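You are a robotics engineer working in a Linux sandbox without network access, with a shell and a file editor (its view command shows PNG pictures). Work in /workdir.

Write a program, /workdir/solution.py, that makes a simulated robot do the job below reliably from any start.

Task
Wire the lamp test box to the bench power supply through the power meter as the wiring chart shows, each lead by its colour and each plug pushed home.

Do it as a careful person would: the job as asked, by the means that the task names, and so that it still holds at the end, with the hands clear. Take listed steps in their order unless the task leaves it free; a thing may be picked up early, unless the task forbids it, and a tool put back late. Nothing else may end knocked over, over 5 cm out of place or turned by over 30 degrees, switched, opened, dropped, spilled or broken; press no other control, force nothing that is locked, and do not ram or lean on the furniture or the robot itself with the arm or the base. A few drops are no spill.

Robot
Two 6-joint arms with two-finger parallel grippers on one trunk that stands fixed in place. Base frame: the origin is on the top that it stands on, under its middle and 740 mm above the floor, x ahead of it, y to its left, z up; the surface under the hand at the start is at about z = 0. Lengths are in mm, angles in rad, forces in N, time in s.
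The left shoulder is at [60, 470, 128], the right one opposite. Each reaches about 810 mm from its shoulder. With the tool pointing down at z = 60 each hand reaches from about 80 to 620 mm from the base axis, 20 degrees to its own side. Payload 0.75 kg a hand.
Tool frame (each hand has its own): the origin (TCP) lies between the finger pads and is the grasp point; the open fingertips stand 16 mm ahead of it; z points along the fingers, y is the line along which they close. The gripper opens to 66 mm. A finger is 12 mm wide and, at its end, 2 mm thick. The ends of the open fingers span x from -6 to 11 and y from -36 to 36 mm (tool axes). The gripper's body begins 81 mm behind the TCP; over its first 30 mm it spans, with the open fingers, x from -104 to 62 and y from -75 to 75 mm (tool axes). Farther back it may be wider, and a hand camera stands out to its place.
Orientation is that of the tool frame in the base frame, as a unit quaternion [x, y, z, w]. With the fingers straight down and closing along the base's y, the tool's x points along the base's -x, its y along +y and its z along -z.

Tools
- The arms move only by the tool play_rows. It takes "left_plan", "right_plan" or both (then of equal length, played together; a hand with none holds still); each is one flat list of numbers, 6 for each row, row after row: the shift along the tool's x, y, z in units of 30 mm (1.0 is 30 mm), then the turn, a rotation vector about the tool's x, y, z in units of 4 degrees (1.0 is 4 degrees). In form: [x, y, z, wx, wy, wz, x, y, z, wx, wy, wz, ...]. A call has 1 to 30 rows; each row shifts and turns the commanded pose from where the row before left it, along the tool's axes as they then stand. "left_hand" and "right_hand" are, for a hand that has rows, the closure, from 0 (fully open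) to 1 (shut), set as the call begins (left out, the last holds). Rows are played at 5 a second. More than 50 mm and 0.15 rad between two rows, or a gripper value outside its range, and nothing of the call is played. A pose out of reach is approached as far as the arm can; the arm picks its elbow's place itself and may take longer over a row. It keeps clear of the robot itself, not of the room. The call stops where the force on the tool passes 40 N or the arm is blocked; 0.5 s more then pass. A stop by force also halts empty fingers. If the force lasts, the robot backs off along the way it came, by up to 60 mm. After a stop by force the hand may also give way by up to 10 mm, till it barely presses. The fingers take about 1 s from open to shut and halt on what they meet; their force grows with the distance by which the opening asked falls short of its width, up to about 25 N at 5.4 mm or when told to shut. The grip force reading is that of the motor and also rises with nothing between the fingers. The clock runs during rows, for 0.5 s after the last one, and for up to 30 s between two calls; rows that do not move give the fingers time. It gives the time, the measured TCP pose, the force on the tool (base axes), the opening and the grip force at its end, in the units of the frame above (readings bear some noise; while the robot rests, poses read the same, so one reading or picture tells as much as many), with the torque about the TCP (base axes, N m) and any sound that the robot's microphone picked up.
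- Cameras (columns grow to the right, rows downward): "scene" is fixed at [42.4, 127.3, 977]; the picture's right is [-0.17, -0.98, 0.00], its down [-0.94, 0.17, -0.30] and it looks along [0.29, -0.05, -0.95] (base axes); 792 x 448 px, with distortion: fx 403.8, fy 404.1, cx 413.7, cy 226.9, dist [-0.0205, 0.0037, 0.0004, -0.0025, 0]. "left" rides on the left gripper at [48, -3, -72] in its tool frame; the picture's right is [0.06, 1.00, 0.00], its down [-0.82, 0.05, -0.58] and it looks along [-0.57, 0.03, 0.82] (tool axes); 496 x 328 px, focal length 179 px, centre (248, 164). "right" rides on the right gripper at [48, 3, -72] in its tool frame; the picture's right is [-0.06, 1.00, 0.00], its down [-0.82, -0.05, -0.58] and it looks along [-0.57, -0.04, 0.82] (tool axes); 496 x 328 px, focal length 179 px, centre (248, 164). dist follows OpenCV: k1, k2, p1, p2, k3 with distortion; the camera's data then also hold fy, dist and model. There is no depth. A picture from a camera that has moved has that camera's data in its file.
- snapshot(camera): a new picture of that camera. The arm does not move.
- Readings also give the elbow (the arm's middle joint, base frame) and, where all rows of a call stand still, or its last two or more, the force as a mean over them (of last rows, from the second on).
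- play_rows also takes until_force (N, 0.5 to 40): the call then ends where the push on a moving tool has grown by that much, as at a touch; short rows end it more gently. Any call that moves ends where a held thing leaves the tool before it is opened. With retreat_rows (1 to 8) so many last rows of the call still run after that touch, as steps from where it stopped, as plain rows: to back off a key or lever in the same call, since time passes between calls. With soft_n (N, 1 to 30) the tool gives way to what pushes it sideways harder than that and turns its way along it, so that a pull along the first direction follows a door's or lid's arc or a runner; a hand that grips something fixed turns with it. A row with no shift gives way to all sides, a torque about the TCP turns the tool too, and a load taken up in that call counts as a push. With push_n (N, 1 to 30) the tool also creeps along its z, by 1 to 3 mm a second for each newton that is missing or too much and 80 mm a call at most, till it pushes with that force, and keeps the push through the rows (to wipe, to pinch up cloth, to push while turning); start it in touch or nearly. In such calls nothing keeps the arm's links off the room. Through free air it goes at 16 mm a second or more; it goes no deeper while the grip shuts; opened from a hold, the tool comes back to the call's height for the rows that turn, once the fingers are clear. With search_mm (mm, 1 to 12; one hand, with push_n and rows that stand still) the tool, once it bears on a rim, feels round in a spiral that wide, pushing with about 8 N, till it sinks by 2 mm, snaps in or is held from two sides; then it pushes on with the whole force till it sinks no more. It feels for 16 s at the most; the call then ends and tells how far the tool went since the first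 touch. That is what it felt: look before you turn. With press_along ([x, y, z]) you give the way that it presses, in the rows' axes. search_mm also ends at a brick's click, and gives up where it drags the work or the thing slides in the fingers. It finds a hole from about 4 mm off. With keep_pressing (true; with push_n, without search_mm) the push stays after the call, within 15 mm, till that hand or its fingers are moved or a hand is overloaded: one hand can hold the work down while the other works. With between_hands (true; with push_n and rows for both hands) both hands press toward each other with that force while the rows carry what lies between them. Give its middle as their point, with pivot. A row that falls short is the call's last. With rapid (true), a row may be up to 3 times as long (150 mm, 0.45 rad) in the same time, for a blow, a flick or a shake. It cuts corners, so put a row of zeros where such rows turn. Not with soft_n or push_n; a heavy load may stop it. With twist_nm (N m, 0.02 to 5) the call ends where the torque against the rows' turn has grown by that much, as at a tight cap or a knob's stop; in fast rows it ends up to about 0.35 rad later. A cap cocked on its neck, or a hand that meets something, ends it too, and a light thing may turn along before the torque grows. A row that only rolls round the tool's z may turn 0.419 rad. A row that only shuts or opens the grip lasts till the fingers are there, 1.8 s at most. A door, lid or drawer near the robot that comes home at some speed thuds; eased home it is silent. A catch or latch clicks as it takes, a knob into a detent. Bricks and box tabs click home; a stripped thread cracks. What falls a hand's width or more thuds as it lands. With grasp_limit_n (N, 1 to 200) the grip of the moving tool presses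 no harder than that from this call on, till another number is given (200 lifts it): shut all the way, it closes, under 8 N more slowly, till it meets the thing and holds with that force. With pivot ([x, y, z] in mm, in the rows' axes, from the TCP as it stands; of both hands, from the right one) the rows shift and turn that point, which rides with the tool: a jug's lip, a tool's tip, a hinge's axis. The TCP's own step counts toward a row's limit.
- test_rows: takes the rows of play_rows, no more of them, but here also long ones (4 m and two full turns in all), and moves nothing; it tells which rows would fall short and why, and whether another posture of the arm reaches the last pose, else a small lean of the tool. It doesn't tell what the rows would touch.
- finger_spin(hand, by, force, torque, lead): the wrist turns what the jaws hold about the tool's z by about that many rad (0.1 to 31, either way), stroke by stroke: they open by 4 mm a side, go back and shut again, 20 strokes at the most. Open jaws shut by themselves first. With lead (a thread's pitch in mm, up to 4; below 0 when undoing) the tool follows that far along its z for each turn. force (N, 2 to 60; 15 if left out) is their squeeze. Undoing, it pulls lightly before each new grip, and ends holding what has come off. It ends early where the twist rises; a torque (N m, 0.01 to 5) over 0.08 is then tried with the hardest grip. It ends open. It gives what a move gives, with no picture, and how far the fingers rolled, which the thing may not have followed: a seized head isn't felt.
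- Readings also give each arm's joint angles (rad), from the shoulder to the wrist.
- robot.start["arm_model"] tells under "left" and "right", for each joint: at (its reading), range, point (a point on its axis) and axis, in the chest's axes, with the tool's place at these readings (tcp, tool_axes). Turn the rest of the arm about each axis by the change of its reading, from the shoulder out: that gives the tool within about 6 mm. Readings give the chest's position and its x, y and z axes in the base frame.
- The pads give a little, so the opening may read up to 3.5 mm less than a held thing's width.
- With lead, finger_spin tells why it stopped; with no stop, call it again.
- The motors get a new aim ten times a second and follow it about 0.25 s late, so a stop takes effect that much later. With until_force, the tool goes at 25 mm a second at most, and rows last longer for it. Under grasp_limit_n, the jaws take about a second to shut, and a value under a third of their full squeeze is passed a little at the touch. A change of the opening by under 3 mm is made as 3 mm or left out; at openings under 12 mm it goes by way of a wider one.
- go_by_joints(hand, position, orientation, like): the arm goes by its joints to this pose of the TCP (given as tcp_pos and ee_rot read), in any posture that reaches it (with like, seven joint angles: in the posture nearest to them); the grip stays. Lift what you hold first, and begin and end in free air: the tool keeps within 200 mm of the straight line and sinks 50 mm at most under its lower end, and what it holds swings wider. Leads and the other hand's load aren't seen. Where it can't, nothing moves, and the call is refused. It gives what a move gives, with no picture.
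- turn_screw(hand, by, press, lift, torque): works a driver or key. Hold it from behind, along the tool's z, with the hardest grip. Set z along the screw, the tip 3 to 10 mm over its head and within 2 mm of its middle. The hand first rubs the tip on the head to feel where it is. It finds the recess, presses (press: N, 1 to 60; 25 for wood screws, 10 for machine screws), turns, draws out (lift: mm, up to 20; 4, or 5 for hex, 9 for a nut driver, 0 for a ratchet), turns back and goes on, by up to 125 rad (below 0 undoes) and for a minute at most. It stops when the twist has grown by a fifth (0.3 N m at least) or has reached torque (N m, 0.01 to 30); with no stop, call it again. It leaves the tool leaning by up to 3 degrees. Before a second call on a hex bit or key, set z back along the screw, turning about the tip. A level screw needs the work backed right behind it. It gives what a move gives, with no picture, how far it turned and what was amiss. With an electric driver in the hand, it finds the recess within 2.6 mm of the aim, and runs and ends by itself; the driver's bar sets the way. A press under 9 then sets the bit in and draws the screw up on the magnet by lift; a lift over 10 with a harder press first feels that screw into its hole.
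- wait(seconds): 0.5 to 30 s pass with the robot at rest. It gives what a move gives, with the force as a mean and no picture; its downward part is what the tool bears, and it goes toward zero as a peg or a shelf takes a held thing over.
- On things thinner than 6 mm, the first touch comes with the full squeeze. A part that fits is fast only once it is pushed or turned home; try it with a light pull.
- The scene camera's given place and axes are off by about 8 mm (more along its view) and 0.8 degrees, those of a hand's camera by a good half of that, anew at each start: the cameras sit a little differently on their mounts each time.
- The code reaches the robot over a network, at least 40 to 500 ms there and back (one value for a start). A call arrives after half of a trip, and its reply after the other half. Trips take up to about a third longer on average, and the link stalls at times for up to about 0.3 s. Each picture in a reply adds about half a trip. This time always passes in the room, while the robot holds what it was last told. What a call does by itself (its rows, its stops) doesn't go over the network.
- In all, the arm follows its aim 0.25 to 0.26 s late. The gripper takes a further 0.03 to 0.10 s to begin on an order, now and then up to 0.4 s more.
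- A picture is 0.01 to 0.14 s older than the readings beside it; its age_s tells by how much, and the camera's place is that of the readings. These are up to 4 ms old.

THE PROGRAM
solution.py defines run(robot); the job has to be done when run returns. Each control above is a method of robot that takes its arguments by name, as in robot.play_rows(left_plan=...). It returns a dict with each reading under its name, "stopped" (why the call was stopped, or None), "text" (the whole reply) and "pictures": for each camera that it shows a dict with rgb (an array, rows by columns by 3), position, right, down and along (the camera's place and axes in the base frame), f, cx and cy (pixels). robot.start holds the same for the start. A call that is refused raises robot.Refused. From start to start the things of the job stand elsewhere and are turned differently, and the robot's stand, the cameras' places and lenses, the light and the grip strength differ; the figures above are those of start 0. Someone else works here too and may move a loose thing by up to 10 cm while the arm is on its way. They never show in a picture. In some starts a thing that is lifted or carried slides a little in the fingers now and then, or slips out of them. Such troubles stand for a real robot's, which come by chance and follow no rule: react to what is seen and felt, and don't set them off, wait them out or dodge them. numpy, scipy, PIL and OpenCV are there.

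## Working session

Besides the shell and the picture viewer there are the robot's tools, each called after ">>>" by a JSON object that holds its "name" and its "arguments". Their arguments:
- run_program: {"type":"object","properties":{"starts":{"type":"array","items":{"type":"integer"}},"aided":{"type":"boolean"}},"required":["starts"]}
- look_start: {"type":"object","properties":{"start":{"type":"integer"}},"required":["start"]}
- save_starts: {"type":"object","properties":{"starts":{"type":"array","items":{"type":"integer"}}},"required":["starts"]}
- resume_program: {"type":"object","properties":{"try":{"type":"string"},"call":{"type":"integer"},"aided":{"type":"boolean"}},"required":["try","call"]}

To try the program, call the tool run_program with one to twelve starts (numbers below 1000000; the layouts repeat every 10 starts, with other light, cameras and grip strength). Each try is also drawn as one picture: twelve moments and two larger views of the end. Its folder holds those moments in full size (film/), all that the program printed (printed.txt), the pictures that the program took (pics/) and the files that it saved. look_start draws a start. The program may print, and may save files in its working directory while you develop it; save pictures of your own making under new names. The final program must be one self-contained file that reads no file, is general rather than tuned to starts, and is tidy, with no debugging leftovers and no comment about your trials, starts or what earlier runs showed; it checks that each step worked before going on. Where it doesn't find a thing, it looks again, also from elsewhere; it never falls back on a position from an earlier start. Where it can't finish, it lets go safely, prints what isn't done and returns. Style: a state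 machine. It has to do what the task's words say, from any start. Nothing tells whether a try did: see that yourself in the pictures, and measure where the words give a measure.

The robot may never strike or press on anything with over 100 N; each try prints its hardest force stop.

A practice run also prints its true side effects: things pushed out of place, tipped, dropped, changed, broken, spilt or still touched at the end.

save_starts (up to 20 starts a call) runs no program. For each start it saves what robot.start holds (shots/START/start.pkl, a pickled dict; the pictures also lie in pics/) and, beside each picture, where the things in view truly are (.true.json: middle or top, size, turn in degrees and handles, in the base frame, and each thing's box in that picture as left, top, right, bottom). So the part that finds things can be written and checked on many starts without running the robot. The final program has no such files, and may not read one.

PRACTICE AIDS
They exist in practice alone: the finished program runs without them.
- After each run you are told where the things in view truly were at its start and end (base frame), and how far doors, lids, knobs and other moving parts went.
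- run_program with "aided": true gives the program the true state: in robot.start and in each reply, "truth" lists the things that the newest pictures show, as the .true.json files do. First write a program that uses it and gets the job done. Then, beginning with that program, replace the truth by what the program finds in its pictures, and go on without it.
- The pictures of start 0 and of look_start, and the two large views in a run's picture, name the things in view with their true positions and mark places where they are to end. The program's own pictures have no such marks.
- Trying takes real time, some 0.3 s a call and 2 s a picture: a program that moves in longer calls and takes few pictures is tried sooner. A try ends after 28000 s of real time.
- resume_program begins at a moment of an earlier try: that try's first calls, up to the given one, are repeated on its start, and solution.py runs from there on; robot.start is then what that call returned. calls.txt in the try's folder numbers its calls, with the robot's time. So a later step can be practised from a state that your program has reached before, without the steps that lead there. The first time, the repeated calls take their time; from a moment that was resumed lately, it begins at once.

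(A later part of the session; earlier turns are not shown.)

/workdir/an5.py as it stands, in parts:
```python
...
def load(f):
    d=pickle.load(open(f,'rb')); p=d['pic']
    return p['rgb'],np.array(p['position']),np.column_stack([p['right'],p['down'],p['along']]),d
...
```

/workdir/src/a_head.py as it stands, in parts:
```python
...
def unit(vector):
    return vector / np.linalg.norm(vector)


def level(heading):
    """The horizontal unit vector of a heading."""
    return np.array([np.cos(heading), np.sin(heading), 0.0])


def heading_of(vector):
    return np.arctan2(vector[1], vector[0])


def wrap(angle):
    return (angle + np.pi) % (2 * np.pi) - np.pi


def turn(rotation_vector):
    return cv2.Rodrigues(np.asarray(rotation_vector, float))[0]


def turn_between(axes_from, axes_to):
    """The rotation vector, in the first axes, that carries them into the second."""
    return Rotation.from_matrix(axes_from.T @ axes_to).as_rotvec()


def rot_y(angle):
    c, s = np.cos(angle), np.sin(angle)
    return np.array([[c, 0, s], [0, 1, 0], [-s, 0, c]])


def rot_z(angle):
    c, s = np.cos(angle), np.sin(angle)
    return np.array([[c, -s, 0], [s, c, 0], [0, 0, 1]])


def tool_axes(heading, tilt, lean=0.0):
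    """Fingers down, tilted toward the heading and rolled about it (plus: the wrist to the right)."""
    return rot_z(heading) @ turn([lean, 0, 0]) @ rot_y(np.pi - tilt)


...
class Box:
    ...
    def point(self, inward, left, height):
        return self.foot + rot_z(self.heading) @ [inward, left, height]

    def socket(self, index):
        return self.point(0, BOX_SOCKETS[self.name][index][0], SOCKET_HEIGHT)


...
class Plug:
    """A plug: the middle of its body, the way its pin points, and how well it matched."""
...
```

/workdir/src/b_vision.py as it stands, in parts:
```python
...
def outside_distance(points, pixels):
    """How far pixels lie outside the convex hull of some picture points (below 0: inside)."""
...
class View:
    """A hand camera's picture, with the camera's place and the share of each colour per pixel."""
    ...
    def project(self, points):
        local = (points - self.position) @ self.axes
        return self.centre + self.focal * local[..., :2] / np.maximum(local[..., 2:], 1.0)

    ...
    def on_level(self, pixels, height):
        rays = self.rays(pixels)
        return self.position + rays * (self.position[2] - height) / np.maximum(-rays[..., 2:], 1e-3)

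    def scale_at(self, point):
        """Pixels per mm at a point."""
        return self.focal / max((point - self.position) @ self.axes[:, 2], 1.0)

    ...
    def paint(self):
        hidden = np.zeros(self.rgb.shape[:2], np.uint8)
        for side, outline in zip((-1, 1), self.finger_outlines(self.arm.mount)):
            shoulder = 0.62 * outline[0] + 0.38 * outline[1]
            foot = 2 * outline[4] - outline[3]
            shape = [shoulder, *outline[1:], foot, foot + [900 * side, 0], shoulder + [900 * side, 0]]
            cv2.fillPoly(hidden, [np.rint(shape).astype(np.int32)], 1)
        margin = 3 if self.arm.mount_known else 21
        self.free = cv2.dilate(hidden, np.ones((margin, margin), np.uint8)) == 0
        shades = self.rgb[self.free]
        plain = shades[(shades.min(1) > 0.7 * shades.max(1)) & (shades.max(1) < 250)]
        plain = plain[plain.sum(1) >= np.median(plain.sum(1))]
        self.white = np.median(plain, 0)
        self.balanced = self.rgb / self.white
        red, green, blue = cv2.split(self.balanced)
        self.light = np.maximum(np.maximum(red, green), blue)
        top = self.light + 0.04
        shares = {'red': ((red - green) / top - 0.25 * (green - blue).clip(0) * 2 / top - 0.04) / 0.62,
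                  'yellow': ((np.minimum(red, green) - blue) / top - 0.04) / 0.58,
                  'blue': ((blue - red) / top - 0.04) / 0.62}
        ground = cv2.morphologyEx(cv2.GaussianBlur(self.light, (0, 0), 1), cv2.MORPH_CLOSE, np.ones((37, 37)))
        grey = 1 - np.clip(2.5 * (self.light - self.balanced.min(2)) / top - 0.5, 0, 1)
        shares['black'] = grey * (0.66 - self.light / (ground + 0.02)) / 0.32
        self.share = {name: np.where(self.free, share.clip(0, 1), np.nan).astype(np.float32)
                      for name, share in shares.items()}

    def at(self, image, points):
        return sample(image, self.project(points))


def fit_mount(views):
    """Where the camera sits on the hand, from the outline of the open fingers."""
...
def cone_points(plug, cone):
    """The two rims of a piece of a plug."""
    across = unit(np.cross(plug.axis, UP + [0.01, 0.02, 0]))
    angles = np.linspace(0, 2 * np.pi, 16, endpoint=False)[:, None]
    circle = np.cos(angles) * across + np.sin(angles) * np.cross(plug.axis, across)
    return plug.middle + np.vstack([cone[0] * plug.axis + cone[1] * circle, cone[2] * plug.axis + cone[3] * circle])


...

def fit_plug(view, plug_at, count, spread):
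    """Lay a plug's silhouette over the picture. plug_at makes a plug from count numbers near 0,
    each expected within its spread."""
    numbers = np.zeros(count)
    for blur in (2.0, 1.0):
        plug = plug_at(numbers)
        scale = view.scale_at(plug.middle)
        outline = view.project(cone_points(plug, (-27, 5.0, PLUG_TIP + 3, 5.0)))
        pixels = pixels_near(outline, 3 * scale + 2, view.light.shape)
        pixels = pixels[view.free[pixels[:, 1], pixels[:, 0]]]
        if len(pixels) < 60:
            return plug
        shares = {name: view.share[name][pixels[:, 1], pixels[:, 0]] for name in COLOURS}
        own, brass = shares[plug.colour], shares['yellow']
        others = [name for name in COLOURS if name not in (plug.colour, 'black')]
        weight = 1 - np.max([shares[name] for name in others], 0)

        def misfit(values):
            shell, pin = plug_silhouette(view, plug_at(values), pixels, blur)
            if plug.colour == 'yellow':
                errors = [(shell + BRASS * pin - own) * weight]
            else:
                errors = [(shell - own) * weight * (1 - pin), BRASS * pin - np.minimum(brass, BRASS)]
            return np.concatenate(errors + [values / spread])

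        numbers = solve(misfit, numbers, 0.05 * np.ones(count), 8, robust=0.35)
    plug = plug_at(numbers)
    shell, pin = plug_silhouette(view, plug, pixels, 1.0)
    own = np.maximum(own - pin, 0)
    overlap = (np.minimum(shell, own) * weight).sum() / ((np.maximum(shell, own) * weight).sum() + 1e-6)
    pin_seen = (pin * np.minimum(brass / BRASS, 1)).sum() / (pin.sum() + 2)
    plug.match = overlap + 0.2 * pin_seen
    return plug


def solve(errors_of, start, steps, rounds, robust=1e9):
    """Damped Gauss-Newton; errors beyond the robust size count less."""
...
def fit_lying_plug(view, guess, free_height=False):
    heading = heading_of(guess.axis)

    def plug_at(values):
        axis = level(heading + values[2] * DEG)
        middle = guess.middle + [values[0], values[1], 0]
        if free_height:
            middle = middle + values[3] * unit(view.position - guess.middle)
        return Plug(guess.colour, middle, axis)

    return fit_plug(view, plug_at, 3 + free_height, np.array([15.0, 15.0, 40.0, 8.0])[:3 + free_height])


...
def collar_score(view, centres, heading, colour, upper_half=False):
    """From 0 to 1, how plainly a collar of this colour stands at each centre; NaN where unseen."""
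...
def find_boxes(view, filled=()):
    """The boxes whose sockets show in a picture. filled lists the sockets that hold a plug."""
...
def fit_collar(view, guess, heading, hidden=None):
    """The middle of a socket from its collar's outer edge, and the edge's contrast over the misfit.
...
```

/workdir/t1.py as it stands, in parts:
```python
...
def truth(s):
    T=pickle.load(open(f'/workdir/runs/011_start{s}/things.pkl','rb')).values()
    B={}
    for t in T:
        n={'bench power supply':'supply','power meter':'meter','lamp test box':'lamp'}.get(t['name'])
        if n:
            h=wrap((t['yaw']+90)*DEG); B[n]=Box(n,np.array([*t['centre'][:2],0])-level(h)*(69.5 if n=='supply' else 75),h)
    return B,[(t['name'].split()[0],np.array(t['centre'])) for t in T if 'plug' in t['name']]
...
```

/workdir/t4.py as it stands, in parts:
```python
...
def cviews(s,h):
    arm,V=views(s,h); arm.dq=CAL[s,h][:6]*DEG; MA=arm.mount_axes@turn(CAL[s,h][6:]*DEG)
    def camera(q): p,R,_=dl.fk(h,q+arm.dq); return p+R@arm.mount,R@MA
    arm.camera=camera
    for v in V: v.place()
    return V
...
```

```bash
cd /workdir
cat > src/c_arm.py <<'E'

# -------------------------------------------------------------------------------------- arms

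UPPER_ARM, ELBOW_BEND, FOREARM, WRIST_TO_TCP = np.hypot(300, 60), np.arctan2(60, 300), 300.0, 199.8
JOINT_LOW = np.array([-3.0, -1.75, 0.52, -2.9, 0.25, -2.95])
JOINT_HIGH = np.array([3.0, 1.17, 2.75, 2.9, 2.12, 2.95])
STIFFNESS = np.array([72.0, 260.0, 250.0, 60.0, 160.0, 40.0])  # of the joints' servos, N m / rad
STICTION = np.array([3.0, 7.0, 7.0, 1.5, 1.5, 3.0]) / 1000  # how far a joint stops short of its aim


def stance(position, heading, tilt, lean=0.0):
    """A pose of the tool: its place, and the three angles of tool_axes."""
    return np.r_[position, heading, tilt, lean]


def raised(pose, height):
    return pose + [0, 0, height, 0, 0, 0]


def hand_balls(opening):
    """The hand as balls (x, y, z, radius) in tool axes; the first six are its fingertips."""
    half = opening / 2
    balls = [(x, side * (half + 1), 14, 2) for x in (-1, 2.5, 6) for side in (-1, 1)]
    for side in (-1, 1):
        for z, thick, width in ((2, 4, 8), (-12, 7, 12), (-27, 10, 17), (-44, 13, 23), (-64, 13, 25)):
            balls += [(1 + x * max(width - thick, 0), side * (half + thick + 1), z, thick + 1) for x in (-1, 1)]
    balls += [(x, y, -94, 16) for x in (-24, 14) for y in (-63, -38, -13, 13, 38, 63)]
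    balls += [(48, 0, -80, 17), (-52, 0, -122, 26), (-10, 0, -130, 38), (0, 0, -170, 46), (0, 0, -210, 48)]
    balls += [(-84, y, z, 22) for y in (-11, 11) for z in (-100, -120)]
    return np.array(balls, float)


def block_distance(points, box, low, high):
    local = (points - box.foot) @ rot_z(box.heading)
    beyond = np.maximum(np.array(low) - local, local - np.array(high))
    return np.linalg.norm(beyond.clip(0), axis=-1) + beyond.max(-1).clip(None, 0)


def box_distance(points, box):
    width, depth, height = BOX_SIZE[box.name]
    distance = block_distance(points, box, (0, -width / 2, -50), (depth, width / 2, height))
    if box.name == 'supply':
        knobs = block_distance(points, box, (-13, -55, 63), (0, -31, 117))
        distance = np.minimum(distance, knobs)
    return distance


def ball_gap(first, second):
    return (np.linalg.norm(first[:, None, :3] - second[:, :3], axis=-1) - first[:, None, 3] - second[:, 3]).min()


class Arm:
    """One arm. Joint angles are as the motors read them; poses are where the tool truly is."""

    def __init__(self, name, reading):
        self.name = name
        self.side = 1 if name == 'left' else -1
        self.shoulder = np.array([60.0, 470.0 * self.side, 128.0])
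        self.offsets = np.zeros(6)
        self.read(reading)
        picture = reading['pictures'][name]
        axes = Rotation.from_quat(reading[name + '_ee_rot']).as_matrix()
        given = axes.T @ np.column_stack([picture['right'], picture['down'], picture['along']])
        self.mount = axes.T @ (np.array(picture['position']) - reading[name + '_tcp_pos'])
        self.mount_axes = Rotation.from_matrix(given).as_matrix()
        self.mount_known = False
        self.mount_turn = np.zeros(3)
        self.aim = self.joints.copy()
        self.lag, self.way = np.zeros(6), np.zeros(6)
        self.closure = 0.0

    def read(self, reading):
        self.joints = np.delete(np.array(reading[self.name + '_joint angles'], float), 2)
        self.opening = float(reading[self.name + '_width'])
        self.force = np.array(reading.get(self.name + '_mean force', reading[self.name + '_force']), float)

    def chain(self, angles):
        """The tool's place and axes, the elbow, the wrist, and the joints' axes."""
        way = -self.side
        waist = rot_z(way * angles[0])
        elbow = self.shoulder + UPPER_ARM * waist @ rot_y(angles[1] + ELBOW_BEND) @ UP
        forearm = waist @ rot_y(angles[1] + angles[2])
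        wrist = elbow + FOREARM * forearm[:, 2]
        rolled = forearm @ rot_z(way * angles[3])
        axes = rolled @ rot_y(angles[4]) @ rot_z(way * angles[5])
        pivots = np.array([way * UP, waist[:, 1], waist[:, 1], way * forearm[:, 2], rolled[:, 1], way * axes[:, 2]])
        return wrist + WRIST_TO_TCP * axes[:, 2], axes, elbow, wrist, pivots

    def tool(self, joints=None):
        return self.chain((self.joints if joints is None else joints) + self.offsets)[:2]

    def pose(self):
        position, axes = self.tool()
        best = Rotation.from_matrix(axes @ rot_y(np.pi).T).as_euler('ZXY')
        return stance(position, best[0], -best[2], best[1])

    def camera(self, joints):
        position, axes = self.tool(joints)
        return position + axes @ self.mount, axes @ self.mount_axes @ turn(self.mount_turn)

    def joints_for(self, pose):
        """The joint angles of a pose; None if it is out of reach."""
        way, axes = -self.side, tool_axes(*pose[3:])
        wrist = pose[:3] - WRIST_TO_TCP * axes[:, 2] - self.shoulder
        cosine = (wrist @ wrist - UPPER_ARM ** 2 - FOREARM ** 2) / (2 * UPPER_ARM * FOREARM)
        if abs(cosine) >= 1:
            return None
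        bend, azimuth = np.arccos(cosine), heading_of(wrist)
        upper = np.arctan2(np.hypot(*wrist[:2]), wrist[2]) - np.arctan2(FOREARM * np.sin(bend), UPPER_ARM + FOREARM * cosine)
        hand = (rot_z(azimuth) @ rot_y(upper + bend)).T @ axes
        return np.array([way * azimuth, upper - ELBOW_BEND, bend + ELBOW_BEND, way * np.arctan2(hand[1, 2], hand[0, 2]),
                         np.arccos(hand[2, 2]), way * np.arctan2(hand[2, 1], -hand[2, 0])]) - self.offsets

    def room(self, pose):
        """How far a pose keeps from the joints' limits (below 0: out of reach)."""
        joints = self.joints_for(pose)
        return -1.0 if joints is None else min((joints - JOINT_LOW).min(), (JOINT_HIGH - joints).min())

    def bracing(self, joints, force, point):
        """How far the aims must lead the joints for the soft servos to put a force on a point."""
        _, _, elbow, wrist, pivots = self.chain(joints + self.offsets)
        origins = np.array([self.shoulder, self.shoulder, elbow, wrist, wrist, wrist])
        return np.cross(pivots, point - origins) @ force / 1000 / STIFFNESS

    def balls(self, joints, opening):
        """The hand and the forearm as balls (x, y, z, radius)."""
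        position, axes, elbow, wrist, _ = self.chain(joints + self.offsets)
        hand = hand_balls(opening)
        hand[:, :3] = position + hand[:, :3] @ axes.T
        forearm = np.linspace(wrist, elbow, 7)[1:]
        return np.vstack([hand, np.column_stack([forearm, np.full(6, 42.0)])])

    def line(self, start, end, step):
        """Joint angles along a straight move, short enough for one row each; None if out of reach."""
        start, end = start.copy(), end.copy()
        for pose in (start, end):
            outward = heading_of(pose[:3] - WRIST_TO_TCP * tool_axes(*pose[3:])[:, 2] - self.shoulder)
            pose[3] = outward + wrap(pose[3] - outward)
        change = end - start
        count = int(np.ceil(max(np.linalg.norm(change[:3]) / step, np.linalg.norm(change[3:]) / min(0.11, step / 200), 1)))
        path = [self.joints_for(start + change * k / count) for k in range(count + 1)]
        if any(joints is None for joints in path) or np.abs(np.diff(path, axis=0)).max() > 0.5:
            return None
        inside = (np.array(path[1:]) > JOINT_LOW - 0.05) & (np.array(path[1:]) < JOINT_HIGH + 0.05)
        return path[1:] if inside[len(inside) // 4:].all() else None


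def clearance(arm, joints, opening, boxes, other=None):
    """The least gap between the arm and the boxes, the bench and the other arm's balls.
    The fingertips may touch the bench."""
    balls = arm.balls(joints, opening)
    gaps = [(balls[6:, 2] - balls[6:, 3]).min() + 6]
    gaps += [(box_distance(balls[:, :3], box) - balls[:, 3]).min() for box in boxes]
    if other is not None:
        gaps.append(ball_gap(balls, other) - 8)
    return min(gaps)

E
cat > lay.py <<'E'
import sys; sys.path.insert(0,'/workdir')
import pickle,glob,time
for f in ('a_head','b_vision','c_arm'): exec(open(f'/workdir/src/{f}.py').read())
np.set_printoptions(suppress=True,linewidth=200)
st=pickle.load(open('/workdir/shots/0/start.pkl','rb'))
L,R=Arm('left',st),Arm('right',st)
LAY={0:((479,270,0),100,(446,-70,-3)),1:((479,320,0),150,(475,-17,-1)),2:((479,220,0),50,(476,-125,-3)),3:((479,320,0),150,(485,-15,0)),4:((468,227,-1),50,(485,-115,0)),5:((442,273,0),100,(485,-65,0)),9:((466,231,6),50,(443,-154,-27))}
def boxes(k):
    s,m,l=LAY[k]; mk=lambda n,x,y,h,d:Box(n,np.array([x,y,0.])-level(h*DEG)*d,h*DEG)
    return dict(supply=mk('supply',*s,69.5),meter=mk('meter',485,m,0,75),lamp=mk('lamp',*l,75))
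TIP=np.array([-(34.5*np.cos(22*DEG))+11.6*np.sin(22*DEG),0,34.5*np.sin(22*DEG)+11.6*np.cos(22*DEG)])
def ins(b,i,lean,gap=-17,tilt=22*DEG): 
    return stance(b.socket(i)-gap*level(b.heading)-tool_axes(b.heading,tilt,lean)@TIP,b.heading,tilt,lean)
if __name__=='__main__':
  print(L.pose().round(2),L.tool()[0].round(1),np.abs(L.joints_for(L.pose())-L.joints).max())
  for k in LAY:
    B=boxes(k); out=[]
    for n,i,arm in (('supply',0,L),('supply',1,L),('meter',3,L),('meter',3,R),('meter',2,R),('lamp',0,R)):
        o=[]
        for lean in (0,15,30):
            p=ins(B[n],i,-arm.side*lean*DEG); q=arm.joints_for(p)
            if q is None: o.append('--'); continue
            br=arm.bracing(q,25*level(B[n].heading),B[n].socket(i)); o.append('%.0f/%.1f/%.0f'%(clearance(arm,q,24,B.values()),arm.room(p),np.linalg.norm(arm.tool(q+br)[0]-p[:3])))
        out.append(f'{n[0]}{i}{arm.name[0]} '+' '.join(o))
    print(k,' | '.join(out))
    lamp=B['lamp']
    for i in (0,1):
        best=[]
        for lean in (10,25,35):
            q=R.joints_for(ins(lamp,i,lean*DEG)); ob=np.vstack([R.balls(q,24),R.balls(R.joints_for(ins(lamp,i,lean*DEG,20)),12)])
            c=[]
            for inw,lf in ((128,38),(128,0),(22,38),(75,38)):
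                P=lamp.point(inw,lf,88 if inw!=75 else 95)
                for hd in range(-120,1,15):
                    for t in (25,35,42,50,57):
                        for ln in (-30,-15,0,15):
                            A=tool_axes(hd*DEG,t*DEG,ln*DEG); p=stance(P-A@[5,0,16],hd*DEG,t*DEG,ln*DEG)
                            if L.room(p)<0: continue
                            q=L.joints_for(p); b=L.balls(q,0)
                            g=min(ball_gap(b,ob),*[(box_distance(b[10:,:3],x)-b[10:,3]).min()+10 for x in (B['meter'],B['supply'])])
                            c.append((round(g),inw,lf,hd,t,ln))
            best.append((lean,max([x for x in c if x[1]!=75],default=None),max([x for x in c if x[1]==75],default=None)))
        print('    hold',i,best[1:])
E
time python lay.py
```

```text
[338.02 296.08 255.41  -0.    -0.02   0.01] [338.  296.1 255.4] 4.440892098500626e-16
0 s0l 9/0.3/33 9/0.1/36 9/0.1/39 | s1l -2/0.4/39 -3/0.1/40 -6/0.1/44 | m3l 1/0.5/94 9/0.4/89 9/0.1/86 | m3r 1/0.3/119 -13/0.5/114 -24/0.2/109 | m2r -- 9/0.3/130 -13/0.3/124 | l0r 9/0.6/90 9/0.4/85 9/0.0/81
    hold 0 [(25, (32, 128, 0, -15, 25, -30), (34, 75, 38, -90, 25, 0)), (35, (34, 128, 38, -75, 25, 15), (36, 75, 38, -90, 25, 0))]
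    hold 1 [(25, (36, 128, 0, -30, 35, -15), (36, 75, 38, -90, 25, 0)), (35, (41, 128, 0, -15, 35, -15), (36, 75, 38, -75, 25, 15))]
1 s0l 9/0.3/29 9/0.1/33 9/0.2/34 | s1l -2/0.3/32 -3/0.1/35 -6/0.2/38 | m3l 8/0.7/78 9/0.3/74 9/0.0/72 | m3r -- 3/0.3/135 2/0.3/128 | m2r -- -- 5/0.3/146 | l0r 9/0.4/108 9/0.5/103 9/0.1/98
    hold 0 [(25, (32, 128, 0, -15, 25, -30), (34, 75, 38, -90, 25, 0)), (35, (35, 128, 0, -90, 25, 15), (34, 75, 38, -90, 25, 0))]
    hold 1 [(25, (44, 128, 0, -90, 25, 15), (34, 75, 38, -90, 25, 0)), (35, (51, 128, 0, -15, 25, -15), (35, 75, 38, -75, 25, 15))]
2 s0l 9/0.4/40 9/0.1/41 9/0.0/45 | s1l -2/0.5/48 -3/0.2/47 -6/-0.0/51 | m3l 9/0.4/112 9/0.5/107 9/0.2/102 | m3r 9/0.5/100 7/0.5/95 6/0.1/91 | m2r 9/0.3/115 9/0.5/110 8/0.2/105 | l0r 9/0.7/76 9/0.3/71 9/-0.0/69
    hold 0 [(25, (20, 128, 38, 0, 35, -30), (26, 75, 38, -75, 42, 0)), (35, (25, 22, 38, -90, 35, 0), (29, 75, 38, -90, 35, 15))]
    hold 1 [(25, (27, 22, 38, -75, 35, 15), (31, 75, 38, -60, 35, 0)), (35, (30, 22, 38, -90, 25, 15), (33, 75, 38, -75, 35, 15))]
3 s0l 9/0.3/29 9/0.1/33 9/0.2/34 | s1l -2/0.3/32 -3/0.1/35 -6/0.2/38 | m3l 9/0.7/78 9/0.3/74 9/0.0/72 | m3r -- 9/0.3/135 9/0.3/128 | m2r -- -- 9/0.3/146 | l0r 9/0.4/108 9/0.5/103 9/0.1/99
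    hold 0 [(25, (32, 128, 0, -15, 25, -30), (32, 75, 38, -90, 25, 0)), (35, (33, 128, 0, -60, 35, 0), (32, 75, 38, -90, 25, 0))]
    hold 1 [(25, (35, 128, 0, -30, 35, -15), (32, 75, 38, -90, 25, 0)), (35, (44, 128, 0, -15, 35, -15), (33, 75, 38, -75, 25, 15))]
4 s0l 9/0.4/37 9/0.1/39 9/0.1/43 | s1l -2/0.5/45 -3/0.2/44 -6/-0.0/49 | m3l 9/0.4/112 9/0.5/107 9/0.2/102 | m3r 9/0.5/100 9/0.5/95 9/0.1/91 | m2r 9/0.3/115 9/0.5/110 9/0.2/105 | l0r 9/0.7/75 9/0.3/71 9/0.0/70
    hold 0 [(25, (20, 22, 38, -90, 35, 0), (22, 75, 38, -75, 42, 0)), (35, (22, 22, 38, -105, 25, 15), (26, 75, 38, -60, 35, 0))]
    hold 1 [(25, (24, 22, 38, -90, 25, 15), (27, 75, 38, -75, 35, 15)), (35, (29, 22, 38, -75, 25, 15), (29, 75, 38, -60, 35, 15))]
5 s0l 9/0.3/31 9/0.1/33 9/0.1/36 | s1l -2/0.4/36 -3/0.1/36 -6/0.0/41 | m3l 9/0.5/94 9/0.4/89 9/0.1/86 | m3r 9/0.3/119 9/0.5/114 9/0.2/109 | m2r -- 9/0.3/130 9/0.3/124 | l0r 9/0.6/90 9/0.4/86 9/0.1/83
    hold 0 [(25, (22, 128, 0, -30, 35, -30), (28, 75, 38, -105, 25, 15)), (35, (27, 22, 38, -90, 25, 0), (28, 75, 38, -105, 25, 15))]
    hold 1 [(25, (28, 22, 38, -90, 25, 0), (30, 75, 38, -60, 25, 0)), (35, (37, 128, 0, -15, 42, -15), (33, 75, 38, -75, 25, 15))]
9 s0l 9/0.5/43 9/0.2/41 9/-0.1/46 | s1l -2/0.5/52 -3/0.2/49 -6/-0.1/52 | m3l 9/0.4/112 9/0.5/107 9/0.2/102 | m3r 9/0.5/100 8/0.5/95 -13/0.1/91 | m2r 9/0.3/115 9/0.5/110 -3/0.2/105 | l0r 9/0.6/93 9/0.6/88 9/0.2/84
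    hold 0 [(25, (20, 22, 38, -90, 42, -15), (23, 75, 38, -45, 35, -30)), (35, (25, 22, 38, -75, 35, -15), (29, 75, 38, -45, 35, -30))]
    hold 1 [(25, (32, 22, 38, -90, 35, 0), (29, 75, 38, -30, 35, -30)), (35, (32, 22, 38, -45, 25, -15), (29, 75, 38, -15, 35, -30))]
real	0m8.050s
user	0m7.498s
sys	0m0.155s
```

```bash
cd /workdir && python - <<'E'
from lay import *
B=boxes(0); b=B['supply']
for tilt in (22,28):
  for lean in (-30,-15,0,15,30):
    p=ins(b,1,lean*DEG,tilt=tilt*DEG); q=L.joints_for(p); bl=L.balls(q,18); d=box_distance(bl[:,:3],b)-bl[:,3]; k=d.argmin()
    print(tilt,lean,p[:3].round(),q.round(2),d.min().round(1),hand_balls(18)[k],bl[k].round())
print(TIP)
E
```

```text
22 -30 [392. 255.  46.] [ 0.44  0.06  2.32  1.    0.31 -0.35] -5.9 [ -84.   11. -100.   22.] [432. 326. 148.  22.]
22 -15 [392. 252.  47.] [ 0.58  0.07  2.21 -0.02  0.39  0.65] -2.7 [ -4. -17. -12.   8.] [391. 239.  64.   8.]
22 0 [392. 249.  48.] [ 0.71  0.14  2.09 -0.41  0.66  1.01] -2.0 [ -4. -17. -12.   8.] [391. 232.  60.   8.]
22 15 [392. 246.  47.] [ 0.81  0.25  1.95 -0.58  0.93  1.11] -1.9 [ -6. -20. -27.  11.] [387. 220.  68.  11.]
22 30 [392. 243.  46.] [ 0.89  0.38  1.82 -0.68  1.19  1.13] -1.2 [ -9.  23. -44.  14.] [384. 241.  96.  14.]
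28 -30 [391. 253.  43.] [ 0.5   0.05  2.38  1.45  0.17 -0.76] -6.0 [ -84.   11. -100.   22.] [418. 326. 148.  22.]
28 -15 [391. 251.  44.] [ 0.63  0.06  2.28 -0.35  0.27  1.01] 0.2 [ -4. -17. -12.   8.] [389. 238.  60.   8.]
28 0 [391. 249.  44.] [ 0.75  0.13  2.16 -0.63  0.57  1.24] 1.9 [ -6. -20. -27.  11.] [384. 229.  71.  11.]
28 15 [391. 247.  44.] [ 0.85  0.23  2.03 -0.73  0.86  1.26] 1.9 [ -6. -20. -27.  11.] [384. 221.  64.  11.]
28 30 [391. 245.  43.] [ 0.92  0.36  1.9  -0.79  1.12  1.24] 3.7 [ -6. -20. -27.  11.] [384. 214.  56.  11.]
[-27.6424065    0.          23.67926019]
```

```bash
cd /workdir && python - <<'E'
import sys; sys.path.insert(0,'/workdir')
from devlib import *
import glob
for s,h in ((1,'left'),(4,'left'),(12,'right')):
    M=[]
    for f in sorted(glob.glob(f'runs/011_start{s}/s*_{h}_*.pkl')):
        d=pickle.load(open(f,'rb')); p=d['pic']; t,R=pose(d['r'],h); M.append(R.T@(p['position']-t))
    print(s,h,np.array(M).T.round(1))
for s in (0,1,4,12):
    st=pickle.load(open(f'shots/{s}/start.pkl','rb'))
    for h in ('left','right'):
        t,R=pose(st,h); p=st['pictures'][h]; print(s,h,(R.T@(p['position']-t)).round(2),(R.T@np.column_stack([p['right'],p['down'],p['along']])).T.round(4).ravel())
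E
```

```text
1 left [[ 48.1  47.7  48.   48.3  48.3  47.9  47.6  48.3  47.7  48.3  48.3  47.   47.1  48.1  48.3]
 [ -2.3  -2.5  -2.2  -1.9  -2.2  -2.4  -2.   -2.8  -2.2  -3.1  -3.5  -2.3  -2.   -3.4  -3.5]
 [-71.7 -71.3 -71.5 -71.5 -71.7 -72.1 -71.7 -72.  -72.3 -71.6 -71.8 -71.6 -71.7 -72.  -71.4]]
4 left [[ 45.9  46.4  46.3  46.4  46.8  46.5  46.9  46.2  46.7  46.7  46.7  46.3  46.6]
 [ -3.5  -3.2  -3.2  -3.5  -3.4  -3.3  -3.5  -2.5  -3.2  -1.9  -1.9  -2.1  -2.4]
 [-72.2 -72.  -71.9 -71.6 -72.  -71.1 -71.7 -71.6 -71.  -71.4 -71.5 -71.2 -71.3]]
12 right [[ 48.4  48.5  48.4  48.6  49.4  48.6  48.4  48.2  48.4  48.2  48.2]
 [  2.9   3.3   3.2   3.1   2.6   2.6   2.3   3.3   3.4   3.7   3.6]
 [-70.6 -70.2 -70.  -70.6 -71.3 -70.7 -70.6 -70.4 -70.4 -70.1 -70.7]]
0 left [ 48.69  -3.58 -71.57] [ 0.0591  0.9982  0.0009 -0.8161  0.0487 -0.5759 -0.575   0.0332  0.8175]
0 right [ 47.95   2.99 -70.6 ] [-0.0614  0.9981  0.0016 -0.8159 -0.0493 -0.5761 -0.5749 -0.0367  0.8175]
1 left [ 48.29  -2.02 -71.46] [ 0.0591  0.9982  0.0005 -0.8166  0.0486 -0.5751 -0.5741  0.0335  0.8181]
1 right [ 47.57   3.13 -70.95] [-0.061   0.9982  0.0004 -0.8162 -0.0496 -0.5757 -0.5746 -0.0354  0.8176]
4 left [ 46.38  -3.52 -71.72] [ 0.061   0.9982  0.0014 -0.8163  0.0506 -0.5754 -0.5745  0.0339  0.8179]
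4 right [ 47.22   2.56 -70.5 ] [-0.0582  0.9983  0.0004 -0.8165 -0.0474 -0.5753 -0.5742 -0.0339  0.8179]
12 left [ 48.94  -2.74 -71.98] [ 0.0589  0.9983  0.0014 -0.8166  0.049  -0.5751 -0.5742  0.0328  0.8181]
12 right [ 48.49   2.97 -70.69] [-0.0617  0.998  -0.0006 -0.8176 -0.0508 -0.5735 -0.5724 -0.0349  0.8192]
```

```bash
cd /workdir && cat > t7.py <<'E'
from t4 import *
for s,h in ((1,'left'),(3,'left'),(4,'left'),(4,'right'),(6,'left'),(9,'left'),(9,'right'),(12,'left'),(12,'right')):
    B,P=truth(s); V=[v for v in cviews(s,h) if 'pre' not in v.tag]; arm=V[0].arm; D=[]
    st=pickle.load(open(f'shots/{s}/start.pkl','rb')); t,R=dl.pose(st,h); p=st['pictures'][h]
    m0=R.T@(p['position']-t); A0=Rotation.from_matrix(R.T@np.column_stack([p['right'],p['down'],p['along']])).as_matrix()
    for v in V:
        p=pickle.load(open(f'runs/011_start{s}/{v.tag}.pkl','rb'))['pic']; Rt=Rotation.from_matrix(np.column_stack([p['right'],p['down'],p['along']])).as_matrix()@A0.T
        q2=dl.ik(h,p['position']-Rt@m0,Rt); W=[];U=[]
        for b in B.values():
            for i in range(len(BOX_SOCKETS[b.name])):
                if collar_score(v,b.socket(i),b.heading,BOX_SOCKETS[b.name][i][1])>.5 and v.scale_at(b.socket(i))>.55:
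                    c,q=fit_collar(v,b.socket(i),b.heading)
                    if q>4: W.append((b.name,i)); U.append(v.project(c))
        if W: D.append((v.joints,q2,W,np.array(U)))
    o=[]
    for k in (0,1):
        def res(x):
            BB={n:Box(n,b.foot+[x[9+3*j],x[10+3*j],0],b.heading+x[11+3*j]*DEG) for j,(n,b) in enumerate(B.items())}; e=[]
            for d in D:
                p,R,_=dl.fk(h,d[k]+x[:6]*DEG); l=(np.array([BB[n].socket(i) for n,i in d[2]])+[0,0,x[18]]-p-R@arm.mount)@(R@arm.mount_axes@turn(x[6:9]*DEG))
                e.append((np.array([247.5,163.5])+179.3*l[:,:2]/l[:,2:]-d[3]).ravel())
            return np.concatenate(e+[x[:6]/5,x[6:9]/1,x[9:18]/1,x[18:]/5])
        x=solve(res,np.zeros(19),np.full(19,.01),8,robust=1.); o.append('%.2f dz %.1f'%(np.std(res(x)[:-19]),x[18]))
    print(s,h,sum(len(d[2]) for d in D),o,(np.std([d[1]-d[0] for d in D],0)*1e3).round(1),(np.mean([d[1]-d[0] for d in D],0)*1e3).round(1))
E
python t7.py
```

```text
1 left 39 ['0.63 dz -1.9', '0.63 dz -0.1'] [0.8 1.3 1.  1.  1.3 1.6] [ 0.7 -0.7 -0.4 -0.4  1.8  1.2]
3 left 42 ['0.84 dz -3.2', '0.84 dz -1.4'] [1.3 0.9 2.4 1.8 2.  1.6] [ 0.1 -0.8  1.9 -0.5 -1.2  0.8]
4 left 31 ['0.76 dz 1.8', '0.71 dz 1.7'] [0.9 1.1 1.1 1.2 1.3 1.6] [-1.2 -0.9  1.4 -0.5 -0.2  0.8]
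4 right 23 ['0.82 dz 6.1', '0.87 dz 3.6'] [0.7 1.1 2.5 0.8 1.2 1. ] [ 0.7 -2.3  1.9 -0.9  0.1  1.9]
6 left 36 ['0.63 dz -2.2', '0.58 dz -1.7'] [0.8 1.1 0.9 1.1 1.  1.3] [-0.8 -0.9  1.9 -0.1 -1.4  0.9]
9 left 41 ['0.78 dz -0.0', '0.80 dz -0.1'] [1.  1.3 1.7 0.7 1.1 1.2] [-1.4 -1.3  1.7 -0.8 -2.1 -0.4]
9 right 22 ['0.56 dz 1.3', '0.53 dz 2.2'] [0.9 0.7 0.7 1.  0.8 1. ] [ 0.  -2.2  2.4 -0.2 -1.8  2.1]
12 left 34 ['0.74 dz -0.3', '0.82 dz -0.1'] [2.3 1.3 1.  1.1 1.9 1.8] [ 1.  -0.4  0.4 -0.2  0.7  2. ]
12 right 23 ['0.62 dz 0.6', '0.53 dz -1.9'] [1.6 0.8 0.9 1.6 2.7 2.3] [ 0.4 -1.   1.9 -1.8  1.3  0.6]
```

```bash
cd /workdir && cat > src/d_scene.py <<'E'

# ------------------------------------------------------------------- putting pictures together

def socket_sightings(view, boxes, filled=()):
    """(view, box name, socket, pixel) for each empty socket of these boxes that shows well."""
    sightings = []
    for box in boxes:
        for index, (_, colour) in enumerate(BOX_SOCKETS[box.name]):
            if (box.name, index) not in filled and view.scale_at(box.socket(index)) > 0.5:
                centre, quality = fit_collar(view, box.socket(index), box.heading)
                if quality > 3.5 and collar_score(view, centre, box.heading, colour) > 0.5:
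                    sightings.append((view, box.name, index, view.project(centre)))
    return sightings


def calibrate(arms, boxes, sockets, marks):
    """Fit the joints' offsets, the cameras' tilt and the boxes' places to all sightings.
    marks holds, for each plug seen more than once, its (view, pixel) pairs."""
    names = list(boxes)
    views = {sighting[0] for sighting in sockets} | {view for mark in marks for view, _ in mark}
    spread = np.tile([0.8, 0.9, 0.9, 2.2, 1.7, 1.7, 0.4, 0.4, 0.4], len(arms))
    start = [np.r_[arm.offsets, arm.mount_turn] / DEG for arm in arms]
    start += [np.r_[boxes[name].foot[:2], boxes[name].heading / DEG] for name in names]

    def misfit(values):
        for arm, part in zip(arms, values[:len(spread)].reshape(-1, 9) * DEG):
            arm.offsets, arm.mount_turn = part[:6], part[6:]
        for name, (x, y, heading) in zip(names, values[len(spread):].reshape(-1, 3)):
            boxes[name] = Box(name, np.array([x, y, 0.0]), heading * DEG)
        for view in views:
            view.place()
        errors = [view.project(boxes[name].socket(index)) - pixel for view, name, index, pixel in sockets]
        for mark in marks:
            spots = [view.on_level(pixel, PLUG_RADIUS) for view, pixel in mark]
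            spot = np.average(spots, 0, [view.scale_at(spot) ** 2 for (view, _), spot in zip(mark, spots)])
            errors += [0.7 * (view.project(spot) - pixel) for view, pixel in mark]
        return np.concatenate(errors + [0.7 * values[:len(spread)] / spread])

    values = np.concatenate(start)
    for robust in (6.0, 1.5):
        values = solve(misfit, values, np.full(len(values), 0.01), 8, robust)
    return float(np.median(np.abs(misfit(values))))


def group_plugs(found):
    """Sort (view, plug) pairs into groups that show the same plug, the nearest view first."""
    groups = []
    for view, plug in sorted(found, key=lambda pair: -pair[0].scale_at(pair[1].middle) * pair[1].match ** 2):
        for group in groups:
            first = group[0][1]
            if first.colour == plug.colour and np.linalg.norm(first.middle - plug.middle) < 13:
                group.append((view, plug))
                break
        else:
            groups.append([(view, plug)])
    return groups


def chart_votes(view, middle):
    """Scan lines across the chart; each that cuts eight wires, two of a colour, gives their order."""
    votes = []
    across = np.arange(260, -261, -1.0)
    for slope in (-0.06, -0.03, 0.0, 0.03, 0.06):
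        heights = np.arange(150, 340, 2.0)[:, None] + slope * across
        points = np.stack(np.broadcast_arrays(middle[0], middle[1] + across, heights), -1)
        shown = np.isfinite(view.at(view.share['red'], points))
        for line, visible in zip(view.at(view.balanced, points), shown):
            order = wires_cut(np.where(visible[:, None], line, np.nan))
            if all(order.count(colour) == 2 for colour in COLOURS):
                votes.append(order)
    return votes


def wires_cut(line):
    """The colours of the thin strokes that a line of samples crosses on white paper."""
    line = np.nan_to_num(line).astype(np.float32)
    paper = cv2.morphologyEx(line[None], cv2.MORPH_CLOSE, np.ones((1, 19)))[0]
    ink = 1 - line / (paper + 0.02)
    on_paper = cv2.erode(paper.min(1)[None], np.ones((1, 9)))[0] > 0.55
    count, labels = cv2.connectedComponents(((ink.max(1) > 0.25) & on_paper).astype(np.uint8)[None])
    order = []
    for label in range(1, count):
        taken = ink[labels[0] == label].sum(0)
        shades = {'red': (0.15, 0.85, 0.85), 'black': (1, 1, 1), 'yellow': (0.05, 0.25, 0.9), 'blue': (0.85, 0.6, 0.2)}
        if 2 <= (labels == label).sum() <= 14:
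            order.append(max(shades, key=lambda colour: unit(np.array(shades[colour])) @ taken))
    return tuple(order)


def clutter(view, plug):
    """How much of other cables lies across a plug's body or where the fingers must go."""
    across = np.cross(UP, plug.axis)
    along = np.arange(-15, 8, 2.0)[:, None, None] * plug.axis
    others = [colour for colour in COLOURS if colour != plug.colour]
    beside = plug.middle + along + np.array([-14, -12, -10, 10, 12, 14])[:, None] * across - 2 * UP
    over = plug.middle + along + np.array([-3, 0, 3])[:, None] * across + 3 * UP
    total = 0.0
    for spots, colours in ((beside, COLOURS), (over, others)):
        shares = np.nan_to_num([view.at(view.share[colour], spots) for colour in colours]).max(0)
        total += (shares > 0.6).mean()
    return total


@dataclass
class Grip:
    """A plug in the fingers: its middle in tool axes, and the tilt and swing that make it level."""
    colour: str
    middle: np.ndarray
    tilt: float
    swing: float = 0.0

    def plug(self, position, axes):
        axis = tool_axes(0, self.tilt).T @ level(self.swing)
        return Plug(self.colour, position + axes @ self.middle, axes @ axis)

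    def stance_for(self, tip, heading, lean):
        """The tool's pose that lays the plug level along a heading, its tip on a point."""
        angles = heading - self.swing * np.cos(lean), self.tilt + self.swing * np.sin(lean), lean
        return stance(tip - self.plug(np.zeros(3), tool_axes(*angles)).tip, *angles)


def fit_grip(view, grip, spread, hidden=None):
    """How the plug lies in the fingers now, and how well that matches the picture."""
    tool = view.arm.tool(view.joints)
    frame = tool_axes(0, grip.tilt)

    def grip_at(values):
        return Grip(grip.colour, grip.middle + values[:3] @ frame, grip.tilt + values[3] * DEG, grip.swing + values[4] * DEG)

    plug, values = fit_plug(view, lambda values: grip_at(values).plug(*tool), np.array(spread, float), hidden)
    return grip_at(values), plug.match

E
python - <<'E'
s=open('/workdir/src/b_vision.py').read()
s=s.replace('''def fit_plug(view, plug_at, count, spread):
    """Lay a plug's silhouette over the picture. plug_at makes a plug from count numbers near 0,
    each expected within its spread."""
    numbers = np.zeros(count)''','''def fit_plug(view, plug_at, spread, hidden=None):
    """Lay a plug's silhouette over the picture. plug_at makes a plug from some numbers, each expected
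    within its spread of 0. hidden tells the pixels where the plug's colour says nothing."""
    numbers = np.zeros(len(spread))''')
s=s.replace("""        if len(pixels) < 60:
            return plug
""","""        if len(pixels) < 60:
            return plug, numbers
""")
s=s.replace("""        weight = 1 - np.max([shares[name] for name in others], 0)
""","""        weight = 1 - np.max([shares[name] for name in others], 0)
        if hidden:
            weight = weight * ~hidden(pixels)
""")
s=s.replace("0.05 * np.ones(count), 8","np.full(len(spread), 0.05), 8")
s=s.replace("""    plug.match = overlap + 0.2 * pin_seen
    return plug
""","""    plug.match = overlap + 0.2 * pin_seen
    return plug, numbers
""")
s=s.replace("return fit_plug(view, plug_at, 3 + free_height, np.array([15.0, 15.0, 40.0, 8.0])[:3 + free_height])","return fit_plug(view, plug_at, np.array([15.0, 15.0, 40.0, 4.0])[:3 + free_height])[0]")
s=s.replace("""        ground = cv2.morphologyEx(cv2.GaussianBlur(self.light, (0, 0), 1), cv2.MORPH_CLOSE, np.ones((37, 37)))
""","""        ground = cv2.GaussianBlur(np.where(self.free, self.light, np.float32(0.7)), (0, 0), 1)
        ground = cv2.morphologyEx(ground, cv2.MORPH_CLOSE, np.ones((37, 37)))
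""")
open('/workdir/src/b_vision.py','w').write(s)
E
cat > src/e_robot.py <<'E'

# ------------------------------------------------------------------------------------ motion

class Trouble(Exception):
    """A step did not work out."""


class Body:
    """The two arms and what they hear: plays moves, and keeps them clear of the boxes."""

    def __init__(self, robot):
        self.robot = robot
        self.left, self.right = Arm('left', robot.start), Arm('right', robot.start)
        self.boxes = {}
        self.sounds = []

    def other(self, arm):
        return self.right if arm is self.left else self.left

    def look(self, arm):
        picture = self.robot.snapshot(camera=arm.name)['pictures'][arm.name]
        view = View(picture, arm, arm.joints.copy(), arm.opening)
        dump(view, picture)  #D
        return view

    def play(self, arm, aims, still=1, closure=None, **options):
        """Play joint aims as rows. Gives why the robot stopped, or None."""
        steps, last = [], arm.aim
        for aim in aims:
            (start, start_axes), (end, end_axes) = arm.chain(last)[:2], arm.chain(aim)[:2]
            size = max(np.linalg.norm(end - start) / 42, np.linalg.norm(turn_between(start_axes, end_axes)) / 0.13)
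            steps += list(np.linspace(last, aim, int(size) + 2)[1:])
            last = aim
        steps += [last] * still
        if closure is not None:
            arm.closure = options[arm.name + '_hand'] = closure
        for first in range(0, len(steps), 30):
            part = [arm.aim] + steps[first:first + 30]
            poses = [arm.chain(aim)[:2] for aim in part]
            rows = [np.r_[axes.T @ (goal - position) / 30, turn_between(axes, goal_axes) / (4 * DEG)]
                    for (position, axes), (goal, goal_axes) in zip(poses, poses[1:])]
            reply = self.robot.play_rows(**{arm.name + '_plan': np.concatenate(rows).tolist()}, **options)
            arm.aim = part[-1]
            self.take(reply)
            trace(arm, reply)  #D
            if reply['stopped']:
                reached = np.argmin([np.abs(aim - arm.lag - arm.joints).max() for aim in part])
                arm.aim = arm.joints.copy() if 'now the measured' in reply['text'] else part[reached]
                arm.lag, arm.way = np.zeros(6), np.zeros(6)
                return reply['stopped']
        return None

    def take(self, reply):
        self.left.read(reply)
        self.right.read(reply)
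        self.sounds += [line for line in reply['text'].splitlines() if 'heard' in line]

    def follow(self, arm, path, free=True, **options):
        """Move along joint angles, leading each joint by what its friction holds it back."""
        aims, last = [], arm.joints
        for joints in path:
            way = np.where(np.abs(joints - last) > 0.0011, np.sign(joints - last), arm.way)
            arm.lag, arm.way = arm.lag + (way - arm.way) * STICTION, way
            last = np.where(np.abs(joints - last) > 0.0011, joints, last)
            aims.append(joints + arm.lag)
        stopped = self.play(arm, aims, **options)
        if free and not stopped:
            arm.lag = (arm.aim - arm.joints).clip(-0.04, 0.04)
        return stopped

    def go(self, arm, pose, step=12.0, **options):
        path = arm.line(arm.pose(), pose, step)
        if path is None:
            raise Trouble(f'the {arm.name} hand cannot reach its place')
        return self.follow(arm, path, **options)

    def settle(self, arm, pose, within):
        for _ in range(4):
            if np.linalg.norm(arm.tool()[0] - pose[:3]) < within:
                break
            self.go(arm, pose)

    def grip(self, arm, closure):
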